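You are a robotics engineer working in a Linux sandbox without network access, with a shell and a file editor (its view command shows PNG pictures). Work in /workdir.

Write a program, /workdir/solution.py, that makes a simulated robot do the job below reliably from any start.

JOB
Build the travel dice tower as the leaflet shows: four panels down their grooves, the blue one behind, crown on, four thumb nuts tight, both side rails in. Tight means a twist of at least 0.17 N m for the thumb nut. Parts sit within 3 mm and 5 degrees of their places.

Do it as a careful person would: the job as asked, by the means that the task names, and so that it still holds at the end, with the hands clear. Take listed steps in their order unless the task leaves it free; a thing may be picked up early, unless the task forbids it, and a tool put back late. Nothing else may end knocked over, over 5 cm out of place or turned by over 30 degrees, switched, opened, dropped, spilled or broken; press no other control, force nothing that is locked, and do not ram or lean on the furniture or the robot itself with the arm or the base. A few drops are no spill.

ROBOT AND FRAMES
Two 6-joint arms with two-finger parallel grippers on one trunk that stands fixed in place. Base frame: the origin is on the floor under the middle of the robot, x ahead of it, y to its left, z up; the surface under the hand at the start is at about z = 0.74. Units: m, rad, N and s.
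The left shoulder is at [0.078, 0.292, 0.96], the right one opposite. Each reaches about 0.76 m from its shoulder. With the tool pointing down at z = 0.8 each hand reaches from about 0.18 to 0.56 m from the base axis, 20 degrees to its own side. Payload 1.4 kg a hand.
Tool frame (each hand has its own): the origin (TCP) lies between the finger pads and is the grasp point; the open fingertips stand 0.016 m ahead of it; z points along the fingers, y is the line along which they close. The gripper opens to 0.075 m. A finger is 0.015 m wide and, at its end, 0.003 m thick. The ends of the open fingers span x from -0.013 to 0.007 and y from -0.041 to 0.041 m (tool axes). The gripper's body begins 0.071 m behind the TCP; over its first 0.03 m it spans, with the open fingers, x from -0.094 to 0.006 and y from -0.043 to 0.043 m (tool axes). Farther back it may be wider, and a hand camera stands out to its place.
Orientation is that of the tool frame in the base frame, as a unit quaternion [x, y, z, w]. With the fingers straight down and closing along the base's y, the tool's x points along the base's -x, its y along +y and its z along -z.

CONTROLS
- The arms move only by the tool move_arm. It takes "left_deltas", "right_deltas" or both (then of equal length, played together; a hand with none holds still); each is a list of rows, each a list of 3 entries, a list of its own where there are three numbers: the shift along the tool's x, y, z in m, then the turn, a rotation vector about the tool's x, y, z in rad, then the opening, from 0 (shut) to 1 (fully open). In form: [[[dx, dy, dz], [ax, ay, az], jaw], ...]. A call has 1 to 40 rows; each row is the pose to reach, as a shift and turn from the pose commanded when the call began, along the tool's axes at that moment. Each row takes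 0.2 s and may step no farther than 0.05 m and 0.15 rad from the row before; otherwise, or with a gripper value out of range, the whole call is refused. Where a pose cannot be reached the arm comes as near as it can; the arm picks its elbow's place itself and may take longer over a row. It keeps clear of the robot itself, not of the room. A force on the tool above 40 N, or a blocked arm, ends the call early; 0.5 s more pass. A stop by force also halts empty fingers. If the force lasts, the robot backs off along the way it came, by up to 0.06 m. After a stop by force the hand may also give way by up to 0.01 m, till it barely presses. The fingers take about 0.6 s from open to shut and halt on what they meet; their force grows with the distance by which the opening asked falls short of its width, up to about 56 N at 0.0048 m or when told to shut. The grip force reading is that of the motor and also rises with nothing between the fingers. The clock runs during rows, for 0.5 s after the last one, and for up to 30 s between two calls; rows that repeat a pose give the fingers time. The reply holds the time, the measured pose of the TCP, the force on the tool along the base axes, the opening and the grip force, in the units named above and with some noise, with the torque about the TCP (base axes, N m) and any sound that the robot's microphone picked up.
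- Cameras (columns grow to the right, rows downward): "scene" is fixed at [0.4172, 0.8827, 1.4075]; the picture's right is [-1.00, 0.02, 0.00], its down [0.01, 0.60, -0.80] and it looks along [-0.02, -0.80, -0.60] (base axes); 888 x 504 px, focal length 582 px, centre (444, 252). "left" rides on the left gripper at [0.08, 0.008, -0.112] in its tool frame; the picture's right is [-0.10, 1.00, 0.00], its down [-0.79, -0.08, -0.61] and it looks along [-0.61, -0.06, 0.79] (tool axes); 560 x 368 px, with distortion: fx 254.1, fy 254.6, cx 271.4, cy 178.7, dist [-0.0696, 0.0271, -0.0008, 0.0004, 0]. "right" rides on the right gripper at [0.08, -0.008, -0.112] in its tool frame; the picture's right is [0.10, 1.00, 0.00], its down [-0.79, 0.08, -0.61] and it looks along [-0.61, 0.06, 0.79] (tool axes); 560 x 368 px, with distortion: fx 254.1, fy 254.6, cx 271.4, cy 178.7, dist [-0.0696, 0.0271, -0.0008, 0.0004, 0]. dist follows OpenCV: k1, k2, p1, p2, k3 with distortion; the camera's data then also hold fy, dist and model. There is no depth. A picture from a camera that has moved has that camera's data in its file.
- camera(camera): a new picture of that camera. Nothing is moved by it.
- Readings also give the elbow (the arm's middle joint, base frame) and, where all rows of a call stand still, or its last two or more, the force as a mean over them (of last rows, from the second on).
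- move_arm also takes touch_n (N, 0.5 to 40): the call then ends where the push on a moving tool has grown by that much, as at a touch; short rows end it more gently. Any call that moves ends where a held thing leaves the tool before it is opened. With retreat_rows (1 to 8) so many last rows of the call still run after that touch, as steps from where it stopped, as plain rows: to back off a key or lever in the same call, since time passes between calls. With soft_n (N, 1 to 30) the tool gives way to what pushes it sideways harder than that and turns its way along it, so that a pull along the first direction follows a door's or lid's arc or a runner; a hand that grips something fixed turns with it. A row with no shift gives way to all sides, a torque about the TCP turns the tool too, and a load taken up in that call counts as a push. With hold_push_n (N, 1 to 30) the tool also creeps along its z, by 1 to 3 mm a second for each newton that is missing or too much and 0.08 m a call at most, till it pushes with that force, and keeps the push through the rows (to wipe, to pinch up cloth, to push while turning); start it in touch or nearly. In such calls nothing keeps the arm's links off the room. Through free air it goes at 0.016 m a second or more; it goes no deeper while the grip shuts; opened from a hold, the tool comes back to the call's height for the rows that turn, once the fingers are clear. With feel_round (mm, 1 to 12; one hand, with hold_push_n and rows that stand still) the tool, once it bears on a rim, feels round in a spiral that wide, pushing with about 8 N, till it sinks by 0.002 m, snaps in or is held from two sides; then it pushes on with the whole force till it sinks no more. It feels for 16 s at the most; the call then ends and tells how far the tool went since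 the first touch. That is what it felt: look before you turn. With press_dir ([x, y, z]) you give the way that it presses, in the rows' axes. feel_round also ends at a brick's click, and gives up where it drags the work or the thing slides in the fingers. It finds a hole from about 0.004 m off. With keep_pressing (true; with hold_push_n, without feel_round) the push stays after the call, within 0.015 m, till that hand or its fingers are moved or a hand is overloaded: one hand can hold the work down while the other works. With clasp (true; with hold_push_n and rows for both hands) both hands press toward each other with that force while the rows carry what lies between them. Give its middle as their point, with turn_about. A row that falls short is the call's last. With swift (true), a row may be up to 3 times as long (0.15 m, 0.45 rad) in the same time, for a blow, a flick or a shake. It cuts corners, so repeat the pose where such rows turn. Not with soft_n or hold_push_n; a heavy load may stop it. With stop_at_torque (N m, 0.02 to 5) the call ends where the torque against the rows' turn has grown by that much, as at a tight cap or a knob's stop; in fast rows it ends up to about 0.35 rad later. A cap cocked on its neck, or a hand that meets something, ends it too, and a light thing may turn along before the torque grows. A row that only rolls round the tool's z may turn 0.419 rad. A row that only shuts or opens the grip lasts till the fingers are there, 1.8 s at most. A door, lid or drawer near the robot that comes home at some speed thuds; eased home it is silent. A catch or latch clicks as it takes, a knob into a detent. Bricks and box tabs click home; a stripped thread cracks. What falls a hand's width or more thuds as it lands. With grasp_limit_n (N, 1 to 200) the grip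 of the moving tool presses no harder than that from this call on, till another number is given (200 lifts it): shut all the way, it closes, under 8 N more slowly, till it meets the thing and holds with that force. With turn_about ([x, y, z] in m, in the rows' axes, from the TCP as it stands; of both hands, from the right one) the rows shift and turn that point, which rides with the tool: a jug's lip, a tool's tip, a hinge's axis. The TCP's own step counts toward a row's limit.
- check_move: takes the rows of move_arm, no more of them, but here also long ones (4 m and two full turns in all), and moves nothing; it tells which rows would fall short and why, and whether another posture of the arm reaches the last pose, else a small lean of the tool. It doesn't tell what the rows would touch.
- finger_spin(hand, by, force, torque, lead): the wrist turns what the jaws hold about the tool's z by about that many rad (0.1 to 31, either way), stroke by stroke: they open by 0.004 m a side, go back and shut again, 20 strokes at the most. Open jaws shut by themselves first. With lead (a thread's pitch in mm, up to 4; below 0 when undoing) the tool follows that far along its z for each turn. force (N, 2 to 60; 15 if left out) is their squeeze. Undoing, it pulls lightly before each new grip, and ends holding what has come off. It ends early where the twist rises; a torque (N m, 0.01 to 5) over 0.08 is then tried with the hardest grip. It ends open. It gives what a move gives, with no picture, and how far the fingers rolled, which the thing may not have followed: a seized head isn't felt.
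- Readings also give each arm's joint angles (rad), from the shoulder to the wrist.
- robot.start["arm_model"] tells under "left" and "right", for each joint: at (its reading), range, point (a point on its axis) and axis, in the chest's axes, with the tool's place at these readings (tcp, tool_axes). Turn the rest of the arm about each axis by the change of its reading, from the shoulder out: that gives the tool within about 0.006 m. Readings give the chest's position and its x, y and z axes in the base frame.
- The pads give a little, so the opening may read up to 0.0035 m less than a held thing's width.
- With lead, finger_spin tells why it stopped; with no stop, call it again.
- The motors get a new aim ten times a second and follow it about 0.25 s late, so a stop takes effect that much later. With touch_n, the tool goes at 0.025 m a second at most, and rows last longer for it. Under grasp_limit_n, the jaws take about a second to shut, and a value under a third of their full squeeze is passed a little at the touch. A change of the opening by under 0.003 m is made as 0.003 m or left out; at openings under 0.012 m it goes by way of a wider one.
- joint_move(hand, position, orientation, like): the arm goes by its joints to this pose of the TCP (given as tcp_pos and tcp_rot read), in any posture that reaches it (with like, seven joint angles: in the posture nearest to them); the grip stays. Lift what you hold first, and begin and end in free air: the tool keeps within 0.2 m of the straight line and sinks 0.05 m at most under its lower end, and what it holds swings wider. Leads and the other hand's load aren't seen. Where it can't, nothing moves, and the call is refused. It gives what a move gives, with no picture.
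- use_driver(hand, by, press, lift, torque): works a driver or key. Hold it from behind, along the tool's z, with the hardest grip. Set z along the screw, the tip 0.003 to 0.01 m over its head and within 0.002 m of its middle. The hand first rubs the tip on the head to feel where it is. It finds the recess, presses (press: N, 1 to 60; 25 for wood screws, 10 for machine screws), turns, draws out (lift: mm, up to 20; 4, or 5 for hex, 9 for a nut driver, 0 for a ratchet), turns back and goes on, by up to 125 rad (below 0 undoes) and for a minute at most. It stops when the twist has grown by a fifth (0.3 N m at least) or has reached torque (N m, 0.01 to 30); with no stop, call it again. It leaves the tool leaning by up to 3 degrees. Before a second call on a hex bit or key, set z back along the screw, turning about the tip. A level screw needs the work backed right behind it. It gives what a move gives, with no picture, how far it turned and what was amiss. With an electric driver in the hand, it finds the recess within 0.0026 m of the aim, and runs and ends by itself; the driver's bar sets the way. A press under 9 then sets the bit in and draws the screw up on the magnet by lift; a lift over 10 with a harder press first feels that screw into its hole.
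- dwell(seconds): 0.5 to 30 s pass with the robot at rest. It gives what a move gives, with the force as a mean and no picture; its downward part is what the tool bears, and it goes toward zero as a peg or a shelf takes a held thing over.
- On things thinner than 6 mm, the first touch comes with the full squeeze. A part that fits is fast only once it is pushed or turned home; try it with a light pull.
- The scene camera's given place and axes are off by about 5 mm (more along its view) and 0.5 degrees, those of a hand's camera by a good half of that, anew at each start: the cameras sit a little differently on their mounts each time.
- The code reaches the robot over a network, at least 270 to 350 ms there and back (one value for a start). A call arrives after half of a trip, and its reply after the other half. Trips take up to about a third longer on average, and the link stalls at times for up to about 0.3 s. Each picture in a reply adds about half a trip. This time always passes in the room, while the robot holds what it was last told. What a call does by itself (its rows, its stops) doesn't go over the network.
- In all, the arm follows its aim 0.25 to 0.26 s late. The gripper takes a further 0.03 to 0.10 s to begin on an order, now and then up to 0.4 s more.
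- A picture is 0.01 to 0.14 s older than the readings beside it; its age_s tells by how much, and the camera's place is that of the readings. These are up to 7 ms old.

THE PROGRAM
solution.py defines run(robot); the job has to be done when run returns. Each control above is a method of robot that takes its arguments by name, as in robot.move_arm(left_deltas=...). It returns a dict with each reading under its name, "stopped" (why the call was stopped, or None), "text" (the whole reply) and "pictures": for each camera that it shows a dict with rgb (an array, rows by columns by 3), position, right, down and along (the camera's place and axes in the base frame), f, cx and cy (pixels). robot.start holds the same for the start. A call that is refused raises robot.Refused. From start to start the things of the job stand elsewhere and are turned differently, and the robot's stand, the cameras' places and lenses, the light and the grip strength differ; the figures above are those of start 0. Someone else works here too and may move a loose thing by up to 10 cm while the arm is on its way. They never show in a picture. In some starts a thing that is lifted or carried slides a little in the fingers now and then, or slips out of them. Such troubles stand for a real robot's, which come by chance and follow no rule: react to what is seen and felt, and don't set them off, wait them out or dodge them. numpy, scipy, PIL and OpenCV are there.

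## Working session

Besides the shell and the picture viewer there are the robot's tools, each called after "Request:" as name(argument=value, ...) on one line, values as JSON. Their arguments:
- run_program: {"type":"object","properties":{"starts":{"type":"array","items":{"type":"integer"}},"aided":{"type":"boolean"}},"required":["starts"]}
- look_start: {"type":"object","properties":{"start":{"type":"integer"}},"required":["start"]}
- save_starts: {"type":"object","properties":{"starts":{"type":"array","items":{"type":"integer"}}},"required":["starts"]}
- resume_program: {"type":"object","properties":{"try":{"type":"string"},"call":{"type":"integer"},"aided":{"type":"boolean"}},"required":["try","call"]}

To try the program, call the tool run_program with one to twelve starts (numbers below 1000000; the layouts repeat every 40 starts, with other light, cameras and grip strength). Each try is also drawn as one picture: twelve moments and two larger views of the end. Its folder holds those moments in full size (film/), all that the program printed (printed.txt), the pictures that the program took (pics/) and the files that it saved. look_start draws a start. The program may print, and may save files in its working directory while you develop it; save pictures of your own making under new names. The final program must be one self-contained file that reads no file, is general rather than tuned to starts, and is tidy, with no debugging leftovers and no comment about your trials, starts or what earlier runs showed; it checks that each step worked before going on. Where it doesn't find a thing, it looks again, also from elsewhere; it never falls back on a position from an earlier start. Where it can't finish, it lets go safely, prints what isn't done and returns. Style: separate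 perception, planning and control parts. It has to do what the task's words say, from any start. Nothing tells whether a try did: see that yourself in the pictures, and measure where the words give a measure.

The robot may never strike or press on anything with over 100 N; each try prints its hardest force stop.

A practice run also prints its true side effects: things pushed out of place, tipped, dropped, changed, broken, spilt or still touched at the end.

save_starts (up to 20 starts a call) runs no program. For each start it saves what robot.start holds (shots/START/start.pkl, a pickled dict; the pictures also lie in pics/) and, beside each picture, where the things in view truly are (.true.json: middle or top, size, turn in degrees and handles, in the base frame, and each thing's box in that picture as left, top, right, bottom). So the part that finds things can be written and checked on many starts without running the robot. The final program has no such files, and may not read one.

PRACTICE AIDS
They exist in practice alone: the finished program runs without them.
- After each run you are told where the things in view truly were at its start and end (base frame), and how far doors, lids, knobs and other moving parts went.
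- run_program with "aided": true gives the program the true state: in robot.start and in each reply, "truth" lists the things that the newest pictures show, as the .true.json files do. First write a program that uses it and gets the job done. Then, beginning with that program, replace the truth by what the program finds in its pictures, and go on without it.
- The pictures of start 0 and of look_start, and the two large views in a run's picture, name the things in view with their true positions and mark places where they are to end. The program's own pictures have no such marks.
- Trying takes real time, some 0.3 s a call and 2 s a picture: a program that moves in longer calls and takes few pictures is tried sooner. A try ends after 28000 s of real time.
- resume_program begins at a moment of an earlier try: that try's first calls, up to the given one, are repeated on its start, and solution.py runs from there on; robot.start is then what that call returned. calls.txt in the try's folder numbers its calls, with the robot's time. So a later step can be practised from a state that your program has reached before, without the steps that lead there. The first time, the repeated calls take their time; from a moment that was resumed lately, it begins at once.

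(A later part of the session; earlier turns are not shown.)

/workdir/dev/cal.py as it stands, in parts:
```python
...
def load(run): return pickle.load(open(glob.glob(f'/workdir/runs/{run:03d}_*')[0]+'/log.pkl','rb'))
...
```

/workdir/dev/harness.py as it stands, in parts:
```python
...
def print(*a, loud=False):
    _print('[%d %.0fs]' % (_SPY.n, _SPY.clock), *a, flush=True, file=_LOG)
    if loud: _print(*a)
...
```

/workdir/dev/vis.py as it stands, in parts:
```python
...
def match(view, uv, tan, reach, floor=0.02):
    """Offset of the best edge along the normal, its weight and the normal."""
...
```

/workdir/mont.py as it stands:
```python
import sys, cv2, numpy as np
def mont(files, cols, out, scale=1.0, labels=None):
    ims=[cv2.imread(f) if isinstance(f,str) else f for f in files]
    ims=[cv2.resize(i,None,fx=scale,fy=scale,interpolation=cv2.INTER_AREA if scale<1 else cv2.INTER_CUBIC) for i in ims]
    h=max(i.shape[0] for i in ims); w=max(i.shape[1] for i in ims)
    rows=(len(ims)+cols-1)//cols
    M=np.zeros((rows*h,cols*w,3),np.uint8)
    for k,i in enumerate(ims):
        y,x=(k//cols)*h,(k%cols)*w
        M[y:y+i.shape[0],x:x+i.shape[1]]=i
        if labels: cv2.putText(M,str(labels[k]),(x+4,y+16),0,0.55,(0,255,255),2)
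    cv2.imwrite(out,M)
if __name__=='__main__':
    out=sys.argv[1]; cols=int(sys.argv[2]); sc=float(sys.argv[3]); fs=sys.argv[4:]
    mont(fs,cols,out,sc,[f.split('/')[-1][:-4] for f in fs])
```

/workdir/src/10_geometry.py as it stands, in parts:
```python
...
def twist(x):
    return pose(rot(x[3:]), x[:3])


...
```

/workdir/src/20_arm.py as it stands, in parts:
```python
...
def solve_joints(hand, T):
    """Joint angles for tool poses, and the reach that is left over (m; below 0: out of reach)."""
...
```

Request:
run_program(starts=[5149,14138,8156,9042,12043,13044,10045,4146], aided=true)

```text
start 5149: the program ran to its end; ended at 479 s after 164 calls; force stops 0; side effects: none; picture: runs/030_start5149/film.png
truly, at the start (base frame, m): tower frame middle [0.408, 0.075, 0.827], turned 129.0 degrees; short yellow panel middle [0.385, 0.408, 0.798], turned -90.0 degrees; clear panel middle [0.41, 0.292, 0.815], turned -90.0 degrees; blue panel middle [0.495, 0.408, 0.815], turned -90.0 degrees; tall red panel middle [0.469, 0.292, 0.814], turned -90.0 degrees; square crown middle [0.479, -0.17, 0.752], turned -91.0 degrees; side rail middle [0.385, -0.283, 0.761], turned -91.0 degrees; side rail middle [0.387, -0.157, 0.761], turned -91.0 degrees; thumb nut middle [0.516, -0.269, 0.753], turned -91.0 degrees; thumb nut middle [0.528, -0.312, 0.753], turned -166.0 degrees; thumb nut middle [0.458, -0.268, 0.753], turned -91.0 degrees; thumb nut middle [0.457, -0.324, 0.753], turned -91.0 degrees; panel stand middle [0.44, 0.35, 0.753], turned -90.0 degrees; fittings tray middle [0.456, -0.221, 0.746], turned -91.0 degrees
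truly, at the end (base frame, m): tower frame middle [0.306, 0.054, 0.827], turned -88.0 degrees; short yellow panel middle [0.306, 0.088, 0.841], turned -179.0 degrees; clear panel middle [0.41, 0.292, 0.815], turned -90.0 degrees; blue panel middle [0.495, 0.408, 0.815], turned -90.0 degrees; tall red panel middle [0.305, 0.129, 0.825], turned 2.0 degrees; square crown middle [0.479, -0.17, 0.752], turned -91.0 degrees; side rail middle [0.385, -0.283, 0.761], turned -91.0 degrees; side rail middle [0.387, -0.157, 0.761], turned -91.0 degrees; thumb nut middle [0.516, -0.269, 0.753], turned -91.0 degrees; thumb nut middle [0.528, -0.312, 0.753], turned -166.0 degrees; thumb nut middle [0.458, -0.268, 0.753], turned -91.0 degrees; thumb nut middle [0.457, -0.324, 0.753], turned -91.0 degrees; panel stand middle [0.439, 0.35, 0.753], turned -90.0 degrees; fittings tray middle [0.456, -0.221, 0.746], turned -91.0 degrees
fit the red: dropped on purpose
rescue red [0.465  0.2719 0.7775] [-0.8437  0.0151  0.5366] [([0.465, 0.279, 0.779], 58)] left [0.031 0.    0.126] [-0.8315  0.     -0.5556] slant 0.52 [0.7047 0.1297 0.7432]
rescue red [0.632  0.1565 0.7543] [-0.7802  0.3679  0.5059] [([0.63, 0.164, 0.754], 60)] left [0.    0.    0.126] [ 0.5556  0.     -0.8315] slant 0.00 None
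ALL DONE

start 14138: the program ran to its end; ended at 516 s after 180 calls; force stops 0; side effects: none; picture: runs/030_start14138/film.png
truly, at the start (base frame, m): tower frame middle [0.378, -0.038, 0.827], turned -141.0 degrees; short yellow panel middle [0.307, 0.282, 0.798], turned -83.0 degrees; clear panel middle [0.346, 0.17, 0.815], turned -83.0 degrees; blue panel middle [0.416, 0.296, 0.815], turned -83.0 degrees; tall red panel middle [0.405, 0.177, 0.814], turned -83.0 degrees; square crown middle [0.422, -0.273, 0.752], turned -90.0 degrees; side rail middle [0.33, -0.388, 0.761], turned -90.0 degrees; side rail middle [0.33, -0.262, 0.761], turned -90.0 degrees; thumb nut middle [0.461, -0.372, 0.753], turned -90.0 degrees; thumb nut middle [0.461, -0.428, 0.753], turned -90.0 degrees; thumb nut middle [0.403, -0.372, 0.753], turned -90.0 degrees; thumb nut middle [0.412, -0.445, 0.753], turned -29.0 degrees; fittings tray middle [0.4, -0.325, 0.746], turned -90.0 degrees; panel stand middle [0.369, 0.231, 0.753], turned -83.0 degrees; travel tower leaflet middle [0.701, -0.268, 0.873], turned -76.0 degrees
truly, at the end (base frame, m): tower frame middle [0.245, -0.024, 0.827], turned -108.0 degrees; short yellow panel middle [0.255, 0.008, 0.841], turned 162.0 degrees; clear panel middle [0.346, 0.17, 0.815], turned -83.0 degrees; blue panel middle [0.305, 0.015, 0.825], turned -108.0 degrees; tall red panel middle [0.268, 0.048, 0.825], turned -18.0 degrees; square crown middle [0.422, -0.273, 0.752], turned -90.0 degrees; side rail middle [0.33, -0.388, 0.761], turned -90.0 degrees; side rail middle [0.33, -0.262, 0.761], turned -90.0 degrees; thumb nut middle [0.461, -0.372, 0.753], turned -90.0 degrees; thumb nut middle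 [0.461, -0.428, 0.753], turned -90.0 degrees; thumb nut middle [0.403, -0.372, 0.753], turned -90.0 degrees; thumb nut middle [0.412, -0.445, 0.753], turned -29.0 degrees; fittings tray middle [0.4, -0.325, 0.746], turned -90.0 degrees; panel stand middle [0.369, 0.231, 0.753], turned -83.0 degrees; red t-shirt middle [0.594, 0.526, 0.79], its own corners (two of the hem, then the upper outer ends) [[0.551, 0.428, 0.746], [0.569, 0.46, 0.745], [0.634, 0.43, 0.774], [0.619, 0.43, 0.748]], the middle of its top edge [0.616, 0.584, 0.823], 12% lying open; washing basket middle [0.6, 0.53, 0.782], turned 180.0 degrees
fit the blue: dropped on purpose
rescue blue [ 0.3785 -0.0772  0.7793] [-0.0954  0.9954  0.0027] [([0.383, -0.07, 0.779], 90)] left [0.031 0.    0.126] [-0.7071  0.     -0.7071] slant -0.52 None
fit the blue: the blue cannot be seen well enough over the frame
ALL DONE

start 8156: the program ran to its end; ended at 443 s after 134 calls; force stops 0; side effects: none; picture: runs/030_start8156/film.png
truly, at the start (base frame, m): tower frame middle [0.517, 0.03, 0.827], turned -174.0 degrees; short yellow panel middle [0.42, 0.333, 0.798], turned -82.0 degrees; clear panel middle [0.461, 0.222, 0.815], turned -82.0 degrees; blue panel middle [0.529, 0.349, 0.815], turned -82.0 degrees; tall red panel middle [0.52, 0.23, 0.814], turned -82.0 degrees; square crown middle [0.517, -0.226, 0.752], turned -89.0 degrees; side rail middle [0.428, -0.343, 0.761], turned -89.0 degrees; side rail middle [0.425, -0.217, 0.761], turned -89.0 degrees; thumb nut middle [0.559, -0.324, 0.753], turned -89.0 degrees; thumb nut middle [0.56, -0.38, 0.753], turned -89.0 degrees; thumb nut middle [0.501, -0.325, 0.753], turned -89.0 degrees; thumb nut middle [0.49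, -0.395, 0.753], turned -57.0 degrees; fittings tray middle [0.497, -0.278, 0.746], turned -89.0 degrees; panel stand middle [0.482, 0.284, 0.753], turned -82.0 degrees
truly, at the end (base frame, m): tower frame middle [0.377, 0.006, 0.827], turned -99.0 degrees; short yellow panel middle [0.381, 0.039, 0.841], turned 171.0 degrees; clear panel middle [0.46, 0.221, 0.815], turned -82.0 degrees; blue panel middle [0.528, 0.348, 0.815], turned -82.0 degrees; tall red panel middle [0.519, 0.229, 0.814], turned -82.0 degrees; square crown middle [0.517, -0.226, 0.752], turned -89.0 degrees; side rail middle [0.428, -0.343, 0.761], turned -89.0 degrees; side rail middle [0.425, -0.217, 0.761], turned -89.0 degrees; thumb nut middle [0.559, -0.324, 0.753], turned -89.0 degrees; thumb nut middle [0.56, -0.38, 0.753], turned -89.0 degrees; thumb nut middle [0.501, -0.325, 0.753], turned -89.0 degrees; thumb nut middle [0.49, -0.395, 0.753], turned -57.0 degrees; panel stand middle [0.481, 0.283, 0.753], turned -82.0 degrees; fittings tray middle [0.497, -0.278, 0.746], turned -89.0 degrees
fit the yellow: dropped on purpose
rescue yellow [0.5044 0.2899 0.8251] [0.3789 0.0341 0.9248] [([0.491, 0.3, 0.823], 23)] left [0.0155 0.     0.094 ] [ 0.1951  0.     -0.9808] slant -0.52 [0.3395 0.2409 0.742 ]
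fit the yellow: the fingers missed the yellow
rescue yellow [0.4981 0.2861 0.8054] [-0.3884 -0.0509  0.9201] [([0.484, 0.296, 0.804], 23)] left [-0.0155  0.      0.094 ] [-0.3827  0.     -0.9239] slant 0.00 None
ALL DONE

start 9042: the program ran to its end; ended at 1980 s after 365 calls; force stops 0; side effects: none; picture: runs/030_start9042/film.png
truly, at the start (base frame, m): tower frame middle [0.461, -0.087, 0.827], turned 4.0 degrees; short yellow panel middle [0.431, 0.263, 0.798], turned -90.0 degrees; clear panel middle [0.457, 0.147, 0.815], turned -90.0 degrees; blue panel middle [0.541, 0.263, 0.815], turned -90.0 degrees; tall red panel middle [0.516, 0.147, 0.814], turned -90.0 degrees; square crown middle [0.534, -0.323, 0.752], turned -92.0 degrees; side rail middle [0.437, -0.434, 0.761], turned -92.0 degrees; side rail middle [0.443, -0.308, 0.761], turned -92.0 degrees; thumb nut middle [0.569, -0.424, 0.753], turned -92.0 degrees; thumb nut middle [0.566, -0.48, 0.753], turned -92.0 degrees; thumb nut middle [0.511, -0.422, 0.753], turned -92.0 degrees; thumb nut middle [0.508, -0.477, 0.753], turned -92.0 degrees; panel stand middle [0.486, 0.205, 0.753], turned -90.0 degrees; fittings tray middle [0.51, -0.374, 0.746], turned -92.0 degrees
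truly, at the end (base frame, m): tower frame middle [0.363, -0.065, 0.827], turned -90.0 degrees; short yellow panel middle [0.362, -0.031, 0.841], turned -180.0 degrees; clear panel middle [0.502, 0.126, 0.815], turned -73.0 degrees; tall red panel middle [0.76, 0.186, 0.766], turned 122.0 degrees; square crown middle [0.534, -0.323, 0.752], turned -92.0 degrees; side rail middle [0.437, -0.434, 0.761], turned -92.0 degrees; side rail middle [0.443, -0.308, 0.761], turned -92.0 degrees; thumb nut middle [0.569, -0.424, 0.753], turned -92.0 degrees; thumb nut middle [0.566, -0.48, 0.753], turned -92.0 degrees; thumb nut middle [0.511, -0.422, 0.753], turned -92.0 degrees; thumb nut middle [0.508, -0.477, 0.753], turned -92.0 degrees; fittings tray middle [0.51, -0.374, 0.746], turned -92.0 degrees; panel stand middle [0.512, 0.191, 0.753], turned -73.0 degrees
fit the red: dropped on purpose
fit the red: the red was not found
rescue red [0.5714 0.2619 0.8168] [ 0.0177 -0.0034 -0.9998] [([0.76, 0.186, 0.766], 90), ([0.694, 0.477, 0.79], None)] left [-0.031  0.     0.008] [ 0.9808 -0.      0.1951] slant -0.30 [0.4176 0.4465 0.7805]
fit the red: the red is not where it was put
rescue red [0.6752 0.5125 0.7974] [-0.0054  0.96   -0.28  ] [([0.76, 0.186, 0.766], 90), ([0.694, 0.477, 0.79], None)] None
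fit the red: the fallen red cannot be taken up
fit the red: the red was not found
fit the red: the red was not found
fit the red: the red was not found
NOT DONE fit the red

start 12043: the program ran to its end; ended at 517 s after 154 calls; force stops 0; side effects: none; picture: runs/030_start12043/film.png
truly, at the start (base frame, m): tower frame middle [0.513, 0.08, 0.827], turned -169.0 degrees; short yellow panel middle [0.443, 0.433, 0.798], turned -117.0 degrees; clear panel middle [0.414, 0.318, 0.815], turned -117.0 degrees; blue panel middle [0.542, 0.384, 0.815], turned -117.0 degrees; tall red panel middle [0.467, 0.292, 0.814], turned -117.0 degrees; square crown middle [0.52, -0.168, 0.752], turned -82.0 degrees; side rail middle [0.445, -0.295, 0.761], turned -82.0 degrees; side rail middle [0.427, -0.171, 0.761], turned -82.0 degrees; thumb nut middle [0.572, -0.261, 0.753], turned -82.0 degrees; thumb nut middle [0.58, -0.316, 0.753], turned -82.0 degrees; thumb nut middle [0.515, -0.269, 0.753], turned -82.0 degrees; thumb nut middle [0.523, -0.325, 0.753], turned -82.0 degrees; panel stand middle [0.467, 0.357, 0.753], turned -117.0 degrees; fittings tray middle [0.505, -0.223, 0.746], turned -82.0 degrees
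truly, at the end (base frame, m): tower frame middle [0.334, 0.083, 0.827], turned -90.0 degrees; short yellow panel middle [0.334, 0.117, 0.841], turned -179.0 degrees; clear panel middle [0.414, 0.318, 0.815], turned -116.0 degrees; blue panel middle [0.542, 0.384, 0.815], turned -116.0 degrees; tall red panel middle [0.467, 0.292, 0.814], turned -116.0 degrees; square crown middle [0.52, -0.168, 0.752], turned -82.0 degrees; side rail middle [0.445, -0.295, 0.761], turned -82.0 degrees; side rail middle [0.427, -0.171, 0.761], turned -82.0 degrees; thumb nut middle [0.572, -0.261, 0.753], turned -82.0 degrees; thumb nut middle [0.58, -0.316, 0.753], turned -82.0 degrees; thumb nut middle [0.515, -0.269, 0.753], turned -82.0 degrees; thumb nut middle [0.523, -0.325, 0.753], turned -82.0 degrees; panel stand middle [0.466, 0.357, 0.753], turned -116.0 degrees; fittings tray middle [0.505, -0.223, 0.746], turned -82.0 degrees
fit the yellow: dropped on purpose
rescue yellow [0.6752 0.0921 0.7755] [ 0.424  -0.0122  0.9056] [([0.672, 0.096, 0.778], 23)] left [0.031 0.    0.094] [-0.9808  0.     -0.1951] slant -0.52 [0.4685 0.5468 0.7805]
fit the yellow: the yellow is not where it was put
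rescue yellow [0.4147 0.5395 0.7746] [-0.9793  0.2004 -0.0297] [([0.409, 0.54, 0.776], 90)] left [0.0155 0.     0.094 ] [-0.7071  0.     -0.7071] slant -0.30 None
ALL DONE

start 13044: the program ran to its end; ended at 1851 s after 295 calls; force stops 0; side effects: none; picture: runs/030_start13044/film.png
truly, at the start (base frame, m): tower frame middle [0.486, 0.085, 0.827], turned 11.0 degrees; short yellow panel middle [0.434, 0.416, 0.798], turned -101.0 degrees; clear panel middle [0.436, 0.298, 0.815], turned -101.0 degrees; blue panel middle [0.542, 0.395, 0.815], turned -101.0 degrees; tall red panel middle [0.495, 0.286, 0.814], turned -101.0 degrees; square crown middle [0.499, -0.164, 0.752], turned -82.0 degrees; side rail middle [0.424, -0.291, 0.761], turned -82.0 degrees; side rail middle [0.406, -0.166, 0.761], turned -82.0 degrees; thumb nut middle [0.551, -0.257, 0.753], turned -82.0 degrees; thumb nut middle [0.559, -0.312, 0.753], turned -82.0 degrees; thumb nut middle [0.494, -0.265, 0.753], turned -82.0 degrees; thumb nut middle [0.51, -0.333, 0.753], turned 129.0 degrees; fittings tray middle [0.484, -0.219, 0.746], turned -82.0 degrees; panel stand middle [0.477, 0.349, 0.753], turned -101.0 degrees
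truly, at the end (base frame, m): tower frame middle [0.353, 0.056, 0.827], turned -90.0 degrees; short yellow panel middle [0.354, 0.09, 0.841], turned 179.0 degrees; clear panel middle [0.436, 0.298, 0.815], turned -101.0 degrees; blue panel middle [0.542, 0.395, 0.815], turned -101.0 degrees; square crown middle [0.499, -0.164, 0.752], turned -82.0 degrees; side rail middle [0.424, -0.291, 0.761], turned -82.0 degrees; side rail middle [0.406, -0.166, 0.761], turned -82.0 degrees; thumb nut middle [0.551, -0.257, 0.753], turned -82.0 degrees; thumb nut middle [0.559, -0.312, 0.753], turned -82.0 degrees; thumb nut middle [0.494, -0.265, 0.753], turned -82.0 degrees; thumb nut middle [0.51, -0.333, 0.753], turned 129.0 degrees; panel stand middle [0.477, 0.349, 0.753], turned -101.0 degrees; fittings tray middle [0.484, -0.219, 0.746], turned -82.0 degrees
fit the red: dropped on purpose
fit the red: the red was not found
fit the red: the red was not found
fit the red: the red was not found
fit the red: the red was not found
fit the red: the red was not found
fit the red: the red was not found
NOT DONE fit the red

start 10045: the program ran to its end; ended at 695 s after 216 calls; force stops 0; side effects: none; picture: runs/030_start10045/film.png
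truly, at the start (base frame, m): tower frame middle [0.519, -0.028, 0.827], turned -162.0 degrees; short yellow panel middle [0.42, 0.303, 0.798], turned -96.0 degrees; clear panel middle [0.434, 0.185, 0.815], turned -96.0 degrees; blue panel middle [0.53, 0.293, 0.815], turned -96.0 degrees; tall red panel middle [0.493, 0.18, 0.814], turned -96.0 degrees; square crown middle [0.515, -0.28, 0.752], turned -84.0 degrees; side rail middle [0.436, -0.404, 0.761], turned -84.0 degrees; side rail middle [0.423, -0.279, 0.761], turned -84.0 degrees; thumb nut middle [0.576, -0.364, 0.753], turned 155.0 degrees; thumb nut middle [0.571, -0.43, 0.753], turned -84.0 degrees; thumb nut middle [0.507, -0.38, 0.753], turned -84.0 degrees; thumb nut middle [0.513, -0.436, 0.753], turned -84.0 degrees; fittings tray middle [0.499, -0.334, 0.746], turned -84.0 degrees; panel stand middle [0.469, 0.24, 0.753], turned -96.0 degrees
truly, at the end (base frame, m): tower frame middle [0.357, -0.019, 0.827], turned -91.0 degrees; short yellow panel middle [0.358, 0.016, 0.841], turned 179.0 degrees; clear panel middle [0.434, 0.185, 0.815], turned -96.0 degrees; blue panel middle [0.403, 0.036, 0.825], turned 89.0 degrees; tall red panel middle [0.358, 0.057, 0.825], turned 0.0 degrees; square crown middle [0.515, -0.28, 0.752], turned -84.0 degrees; side rail middle [0.436, -0.404, 0.761], turned -84.0 degrees; side rail middle [0.423, -0.279, 0.761], turned -84.0 degrees; thumb nut middle [0.576, -0.364, 0.753], turned 155.0 degrees; thumb nut middle [0.571, -0.43, 0.753], turned -84.0 degrees; thumb nut middle [0.507, -0.38, 0.753], turned -84.0 degrees; thumb nut middle [0.513, -0.436, 0.753], turned -84.0 degrees; fittings tray middle [0.499, -0.334, 0.746], turned -84.0 degrees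; panel stand middle [0.469, 0.24, 0.753], turned -96.0 degrees
fit the blue: dropped on purpose
rescue blue [0.5764 0.0804 0.7567] [-0.0987 -0.9951 -0.0024] [([0.566, 0.073, 0.757], 90)] None
fit the blue: the fallen blue cannot be taken up
rescue blue [0.5764 0.0804 0.7567] [-0.0993 -0.9951 -0.0006] [([0.566, 0.073, 0.757], 90)] None
fit the blue: the fallen blue cannot be taken up
rescue blue [0.5765 0.0803 0.7566] [-0.0996 -0.995  -0.0003] [([0.566, 0.073, 0.757], 90)] None
fit the blue: the fallen blue cannot be taken up
rescue blue [0.5766 0.0803 0.7565] [-0.0996 -0.995   0.0001] [([0.566, 0.073, 0.757], 90)] None
fit the blue: the fallen blue cannot be taken up
rescue blue [0.5766 0.0803 0.7565] [-0.0998 -0.995   0.0008] [([0.566, 0.073, 0.757], 90)] None
fit the blue: the fallen blue cannot be taken up
rescue blue [0.5766 0.0802 0.7565] [-0.1002 -0.995   0.0018] [([0.566, 0.073, 0.757], 90)] right [-0.0155  0.      0.126 ] [ 0.3827 -0.     -0.9239] slant -0.30 [0.4656 0.2715 0.8065]
rescue blue [0.4716 0.2071 0.8035] [ 0.0553 -0.9984 -0.0064] [([0.465, 0.2, 0.805], 90)] left [-0.0155  0.      0.008 ] [ 0.5556 -0.      0.8315] slant 0.00 None
ALL DONE

start 4146: the program ran to its end; ended at 802 s after 166 calls; force stops 0; side effects: tower low on the floor; picture: runs/030_start4146/film.png
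truly, at the start (base frame, m): tower frame middle [0.443, -0.049, 0.827], turned -163.0 degrees; short yellow panel middle [0.375, 0.256, 0.798], turned -89.0 degrees; clear panel middle [0.403, 0.141, 0.815], turned -89.0 degrees; blue panel middle [0.485, 0.259, 0.815], turned -89.0 degrees; tall red panel middle [0.462, 0.142, 0.814], turned -89.0 degrees; square crown middle [0.468, -0.314, 0.752], turned -86.0 degrees; side rail middle [0.384, -0.435, 0.761], turned -86.0 degrees; side rail middle [0.375, -0.309, 0.761], turned -86.0 degrees; thumb nut middle [0.513, -0.41, 0.753], turned -86.0 degrees; thumb nut middle [0.517, -0.466, 0.753], turned -86.0 degrees; thumb nut middle [0.456, -0.414, 0.753], turned -86.0 degrees; thumb nut middle [0.469, -0.475, 0.753], turned -71.0 degrees; fittings tray middle [0.449, -0.367, 0.746], turned -86.0 degrees; panel stand middle [0.431, 0.199, 0.753], turned -89.0 degrees; red t-shirt middle [0.644, 0.476, 0.79], its own corners (two of the hem, then the upper outer ends) [[0.601, 0.378, 0.746], [0.619, 0.41, 0.745], [0.684, 0.38, 0.774], [0.669, 0.38, 0.748]], the middle of its top edge [0.666, 0.534, 0.823], 12% lying open; washing basket middle [0.65, 0.48, 0.782], turned 180.0 degrees
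truly, at the end (base frame, m): tower frame middle [0.312, -0.064, 0.827], turned -92.0 degrees; short yellow panel middle [-0.076, 0.266, 0.047], turned 100.0 degrees; clear panel middle [0.403, 0.141, 0.815], turned -89.0 degrees; blue panel middle [0.485, 0.259, 0.815], turned -89.0 degrees; tall red panel middle [0.462, 0.142, 0.814], turned -89.0 degrees; square crown middle [0.468, -0.314, 0.752], turned -86.0 degrees; side rail middle [0.384, -0.435, 0.761], turned -86.0 degrees; side rail middle [0.375, -0.309, 0.761], turned -86.0 degrees; thumb nut middle [0.513, -0.41, 0.753], turned -86.0 degrees; thumb nut middle [0.517, -0.466, 0.753], turned -86.0 degrees; thumb nut middle [0.456, -0.414, 0.753], turned -86.0 degrees; thumb nut middle [0.469, -0.475, 0.753], turned -71.0 degrees; fittings tray middle [0.449, -0.367, 0.746], turned -86.0 degrees; panel stand middle [0.431, 0.199, 0.753], turned -89.0 degrees; red t-shirt middle [0.644, 0.476, 0.79], its own corners (two of the hem, then the upper outer ends) [[0.601, 0.378, 0.746], [0.619, 0.41, 0.745], [0.684, 0.38, 0.774], [0.669, 0.38, 0.748]], the middle of its top edge [0.666, 0.534, 0.823], 12% lying open; washing basket middle [0.65, 0.48, 0.782], turned 180.0 degrees
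fit the yellow: dropped on purpose
fit the yellow: the yellow was not found
rescue yellow [0.4668 0.1516 0.809 ] [ 0.0416  0.0025 -0.9991] [] right [-0.031  0.     0.008] [ 0.9808 -0.      0.1951] slant -0.30 [ 0.4904 -0.1186  0.7805]
fit the yellow: the yellow is not where it was
rescue yellow [0.4667 0.1529 0.8095] [ 0.0422  0.0058 -0.9991] [] None
fit the yellow: the fallen yellow cannot be taken up
rescue yellow [0.4666 0.1531 0.809 ] [ 0.0406  0.0055 -0.9992] [] right [-0.031  0.     0.008] [ 0.7071 -0.      0.7071] slant 0.30 [ 0.4653 -0.1337  0.7805]
fit the yellow: the yellow is not where it was
rescue yellow [0.4665 0.1533 0.8088] [ 0.0402  0.006  -0.9992] [] right [-0.031  0.     0.008] [ 0.7071 -0.      0.7071] slant 0.30 [ 0.5462 -0.1333  0.7805]
fit the yellow: the yellow is not where it was
rescue yellow [0.4664 0.1536 0.8088] [ 0.0405  0.009  -0.9991] [([-0.076, 0.266, 0.047], 90)] right [-0.031  0.     0.008] [ 0.7071 -0.      0.7071] slant 0.30 [ 0.5337 -0.0543  0.7805]
fit the yellow: the yellow is not where it was
NOT DONE fit the yellow
```

```bash
cd /workdir; cat > dev/paths.py <<'E'
exec(open('/workdir/dev/off.py').read())
import re
for d in sorted(_g.glob('/workdir/runs/'+sys.argv[1])):
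    L={e['n']:e for e in pickle.load(open(d+'/calls.pkl','rb'))}; out=[]
    edge=pickle.load(open(sorted(_g.glob(d+'/p[0-9]*.pkl'))[-1],'rb'))['edge']
    for l in open(d+'/log.txt'):
        m=re.match(r'\[(\d+) .*gripped (\w+)',l)
        if not m or m[2] not in sys.argv[2].split(','): continue
        n=int(m[1]); h=[k[:-7] for k in L[n]['kw'] if k.endswith('_deltas')][0]; aim=L[n+1]['aim'][h]
        for k in range(n+2,n+7):
            e=L.get(k)
            if e and h+'_deltas' in e['kw'] and len(e['kw'][h+'_deltas'])>4:
                T=np.array([e['aim'][h]@twist(np.r_[r[0],r[1]]) for r in e['kw'][h+'_deltas']]); P=T[:,:3,3]
                q=solve_joints(h,T)[0]
                out.append('%s n%d len%.2f/%.2f z%.2f x%+.2f dq%.1f'%(m[2][:3],len(T),np.linalg.norm(np.diff(P,axis=0),axis=1).sum(),np.linalg.norm(P[0]-P[-1]),P[:,2].max(),P[:,0].min()-edge,abs(q[0]-q[-1]).max())); break
    print(d[-6:],' | '.join(out))
E
python dev/paths.py '028*' yellow,red,blue,clear; python dev/paths.py '028*' nut,crown,rail | cut -c1-330
```

```text
tart41 yel n26 len0.55/0.38 z1.03 x+0.09 dq1.1 | red n27 len0.33/0.18 z1.12 x+0.08 dq2.4 | blu n38 len0.35/0.30 z1.06 x+0.16 dq2.1 | cle n18 len0.35/0.22 z1.10 x+0.02 dq0.8
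tart46 yel n26 len0.59/0.42 z1.04 x+0.09 dq1.3 | red n29 len0.33/0.20 z1.10 x+0.09 dq2.5 | blu n30 len0.39/0.33 z1.07 x+0.16 dq2.0 | cle n19 len0.38/0.25 z1.10 x+0.02 dq0.9
tart48 yel n28 len0.54/0.36 z1.12 x+0.07 dq0.9 | red n23 len0.31/0.23 z1.06 x+0.06 dq2.2 | blu n31 len0.46/0.31 z1.13 x+0.14 dq2.2 | cle n18 len0.37/0.24 z1.10 x-0.00 dq0.6
tart50 yel n26 len0.55/0.39 z1.03 x+0.13 dq1.2 | red n25 len0.33/0.22 z1.05 x+0.11 dq2.4 | blu n35 len0.44/0.31 z1.10 x+0.19 dq2.2 | cle n21 len0.41/0.25 z1.13 x+0.05 dq0.8
tart54 yel n30 len0.56/0.39 z1.04 x+0.12 dq1.2 | red n25 len0.35/0.22 z1.10 x+0.11 dq2.0 | blu n34 len0.45/0.34 z1.13 x+0.19 dq2.4 | cle n19 len0.41/0.25 z1.10 x+0.04 dq0.9
tart56 yel n30 len0.60/0.37 z1.10 x+0.10 dq1.0 | red n23 len0.33/0.21 z1.11 x+0.09 dq2.2 | blu n34 len0.43/0.30 z1.10 x+0.17 dq2.3
tart60 yel n25 len0.55/0.41 z1.04 x+0.11 dq1.2 | red n28 len0.33/0.21 z1.10 x+0.10 dq2.3 | blu n31 len0.37/0.32 z1.07 x+0.18 dq1.8 | cle n19 len0.39/0.26 z1.10 x+0.03 dq0.9
tart80 yel n25 len0.58/0.40 z1.07 x+0.12 dq1.1 | red n28 len0.32/0.22 z1.06 x+0.09 dq2.4 | blu n35 len0.41/0.31 z1.07 x+0.17 dq2.0 | cle n32 len0.52/0.28 z1.19 x+0.03 dq1.9
tart41 cro n25 len0.45/0.32 z0.98 x+0.08 dq2.2 | nut n25 len0.59/0.52 z0.96 x+0.04 dq1.3 | nut n23 len0.51/0.44 z0.95 x+0.13 dq1.1 | nut n19 len0.45/0.40 z0.98 x+0.04 dq2.0 | nut n20 len0.46/0.42 z0.95 x+0.12 dq1.1 | rai n15 len0.22/0.18 z0.87 x+0.03 dq0.8 | rai n40 len0.44/0.28 z0.96 x+0.12 dq2.5
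tart46 cro n25 len0.46/0.33 z0.97 x+0.10 dq2.3 | nut n28 len0.55/0.49 z0.95 x+0.06 dq1.2 | nut n23 len0.53/0.45 z0.94 x+0.14 dq1.2 | nut n20 len0.49/0.43 z0.97 x+0.05 dq1.6 | nut n21 len0.49/0.45 z0.94 x+0.14 dq1.1 | rai n38 len0.51/0.31 z0.89 x+0.04 dq2.2 | rai n15 len0.17/0.17 z0.84 x+0.13 dq0.6
tart48 cro n23 len0.55/0.40 z0.97 x+0.01 dq1.0 | nut n24 len0.58/0.50 z1.00 x+0.01 dq1.1 | nut n26 len0.62/0.56 z0.95 x+0.10 dq1.3 | nut n22 len0.59/0.52 z0.98 x+0.01 dq1.7 | nut n20 len0.44/0.42 z0.95 x+0.10 dq1.0 | rai n18 len0.33/0.25 z0.90 x+0.01 dq0.9 | rai n40 len0.45/0.34 z0.93 x+0.10 dq2.4
tart50 cro n23 len0.40/0.30 z1.00 x+0.17 dq1.8 | nut n27 len0.57/0.53 z0.97 x+0.07 dq1.2 | nut n18 len0.43/0.37 z0.98 x+0.13 dq0.8 | nut n18 len0.14/0.10 z0.97 x+0.12 dq1.7 | nut n21 len0.49/0.44 z0.95 x+0.08 dq1.1 | nut n5 len0.04/0.04 z0.82 x+0.29 dq0.2 | nut n18 len0.38/0.33 z0.95 x+0.17 dq0.8 | rai n20 len0.34/0.29 z0.87 x+0
tart54 cro n27 len0.46/0.33 z0.98 x+0.11 dq2.2 | nut n25 len0.54/0.48 z0.96 x+0.07 dq1.2 | nut n21 len0.52/0.45 z0.98 x+0.16 dq1.1 | nut n23 len0.54/0.45 z0.95 x+0.07 dq1.7 | nut n21 len0.47/0.43 z0.95 x+0.16 dq1.0 | rai n22 len0.40/0.31 z0.90 x+0.07 dq1.2 | rai n15 len0.16/0.16 z0.84 x+0.16 dq0.4
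tart56 
tart60 cro n24 len0.43/0.31 z0.97 x+0.12 dq2.0 | nut n23 len0.55/0.46 z0.99 x+0.06 dq1.4 | nut n20 len0.49/0.43 z0.97 x+0.15 dq1.4 | nut n18 len0.43/0.38 z0.98 x+0.07 dq0.9 | nut n19 len0.47/0.41 z0.97 x+0.16 dq1.3 | rai n14 len0.21/0.17 z0.87 x+0.07 dq0.6 | rai n40 len0.44/0.29 z0.96 x+0.15 dq2.6
tart80 cro n21 len0.41/0.33 z0.98 x+0.14 dq1.6 | nut n23 len0.54/0.47 z0.97 x+0.05 dq1.0 | nut n20 len0.50/0.44 z0.98 x+0.11 dq1.2 | nut n14 len0.13/0.10 z0.98 x+0.11 dq1.2 | nut n22 len0.50/0.46 z0.95 x+0.07 dq1.2 | nut n19 len0.45/0.40 z0.98 x+0.16 dq1.1 | rai n21 len0.31/0.30 z0.84 x+0.09 dq0.8 | rai n15 len0.19/0.19 z0.84 x+
```

```bash
cd /workdir && mkdir -p bak/src_030 && cp src/*.py bak/src_030/ && wc -l src/*.py
```

```text
   128 src/10_geometry.py
   112 src/20_arm.py
   266 src/30_shapes.py
   229 src/40_vision.py
   409 src/50_world.py
   557 src/60_planning.py
   141 src/70_control.py
   729 src/80_job.py
  2571 total
```

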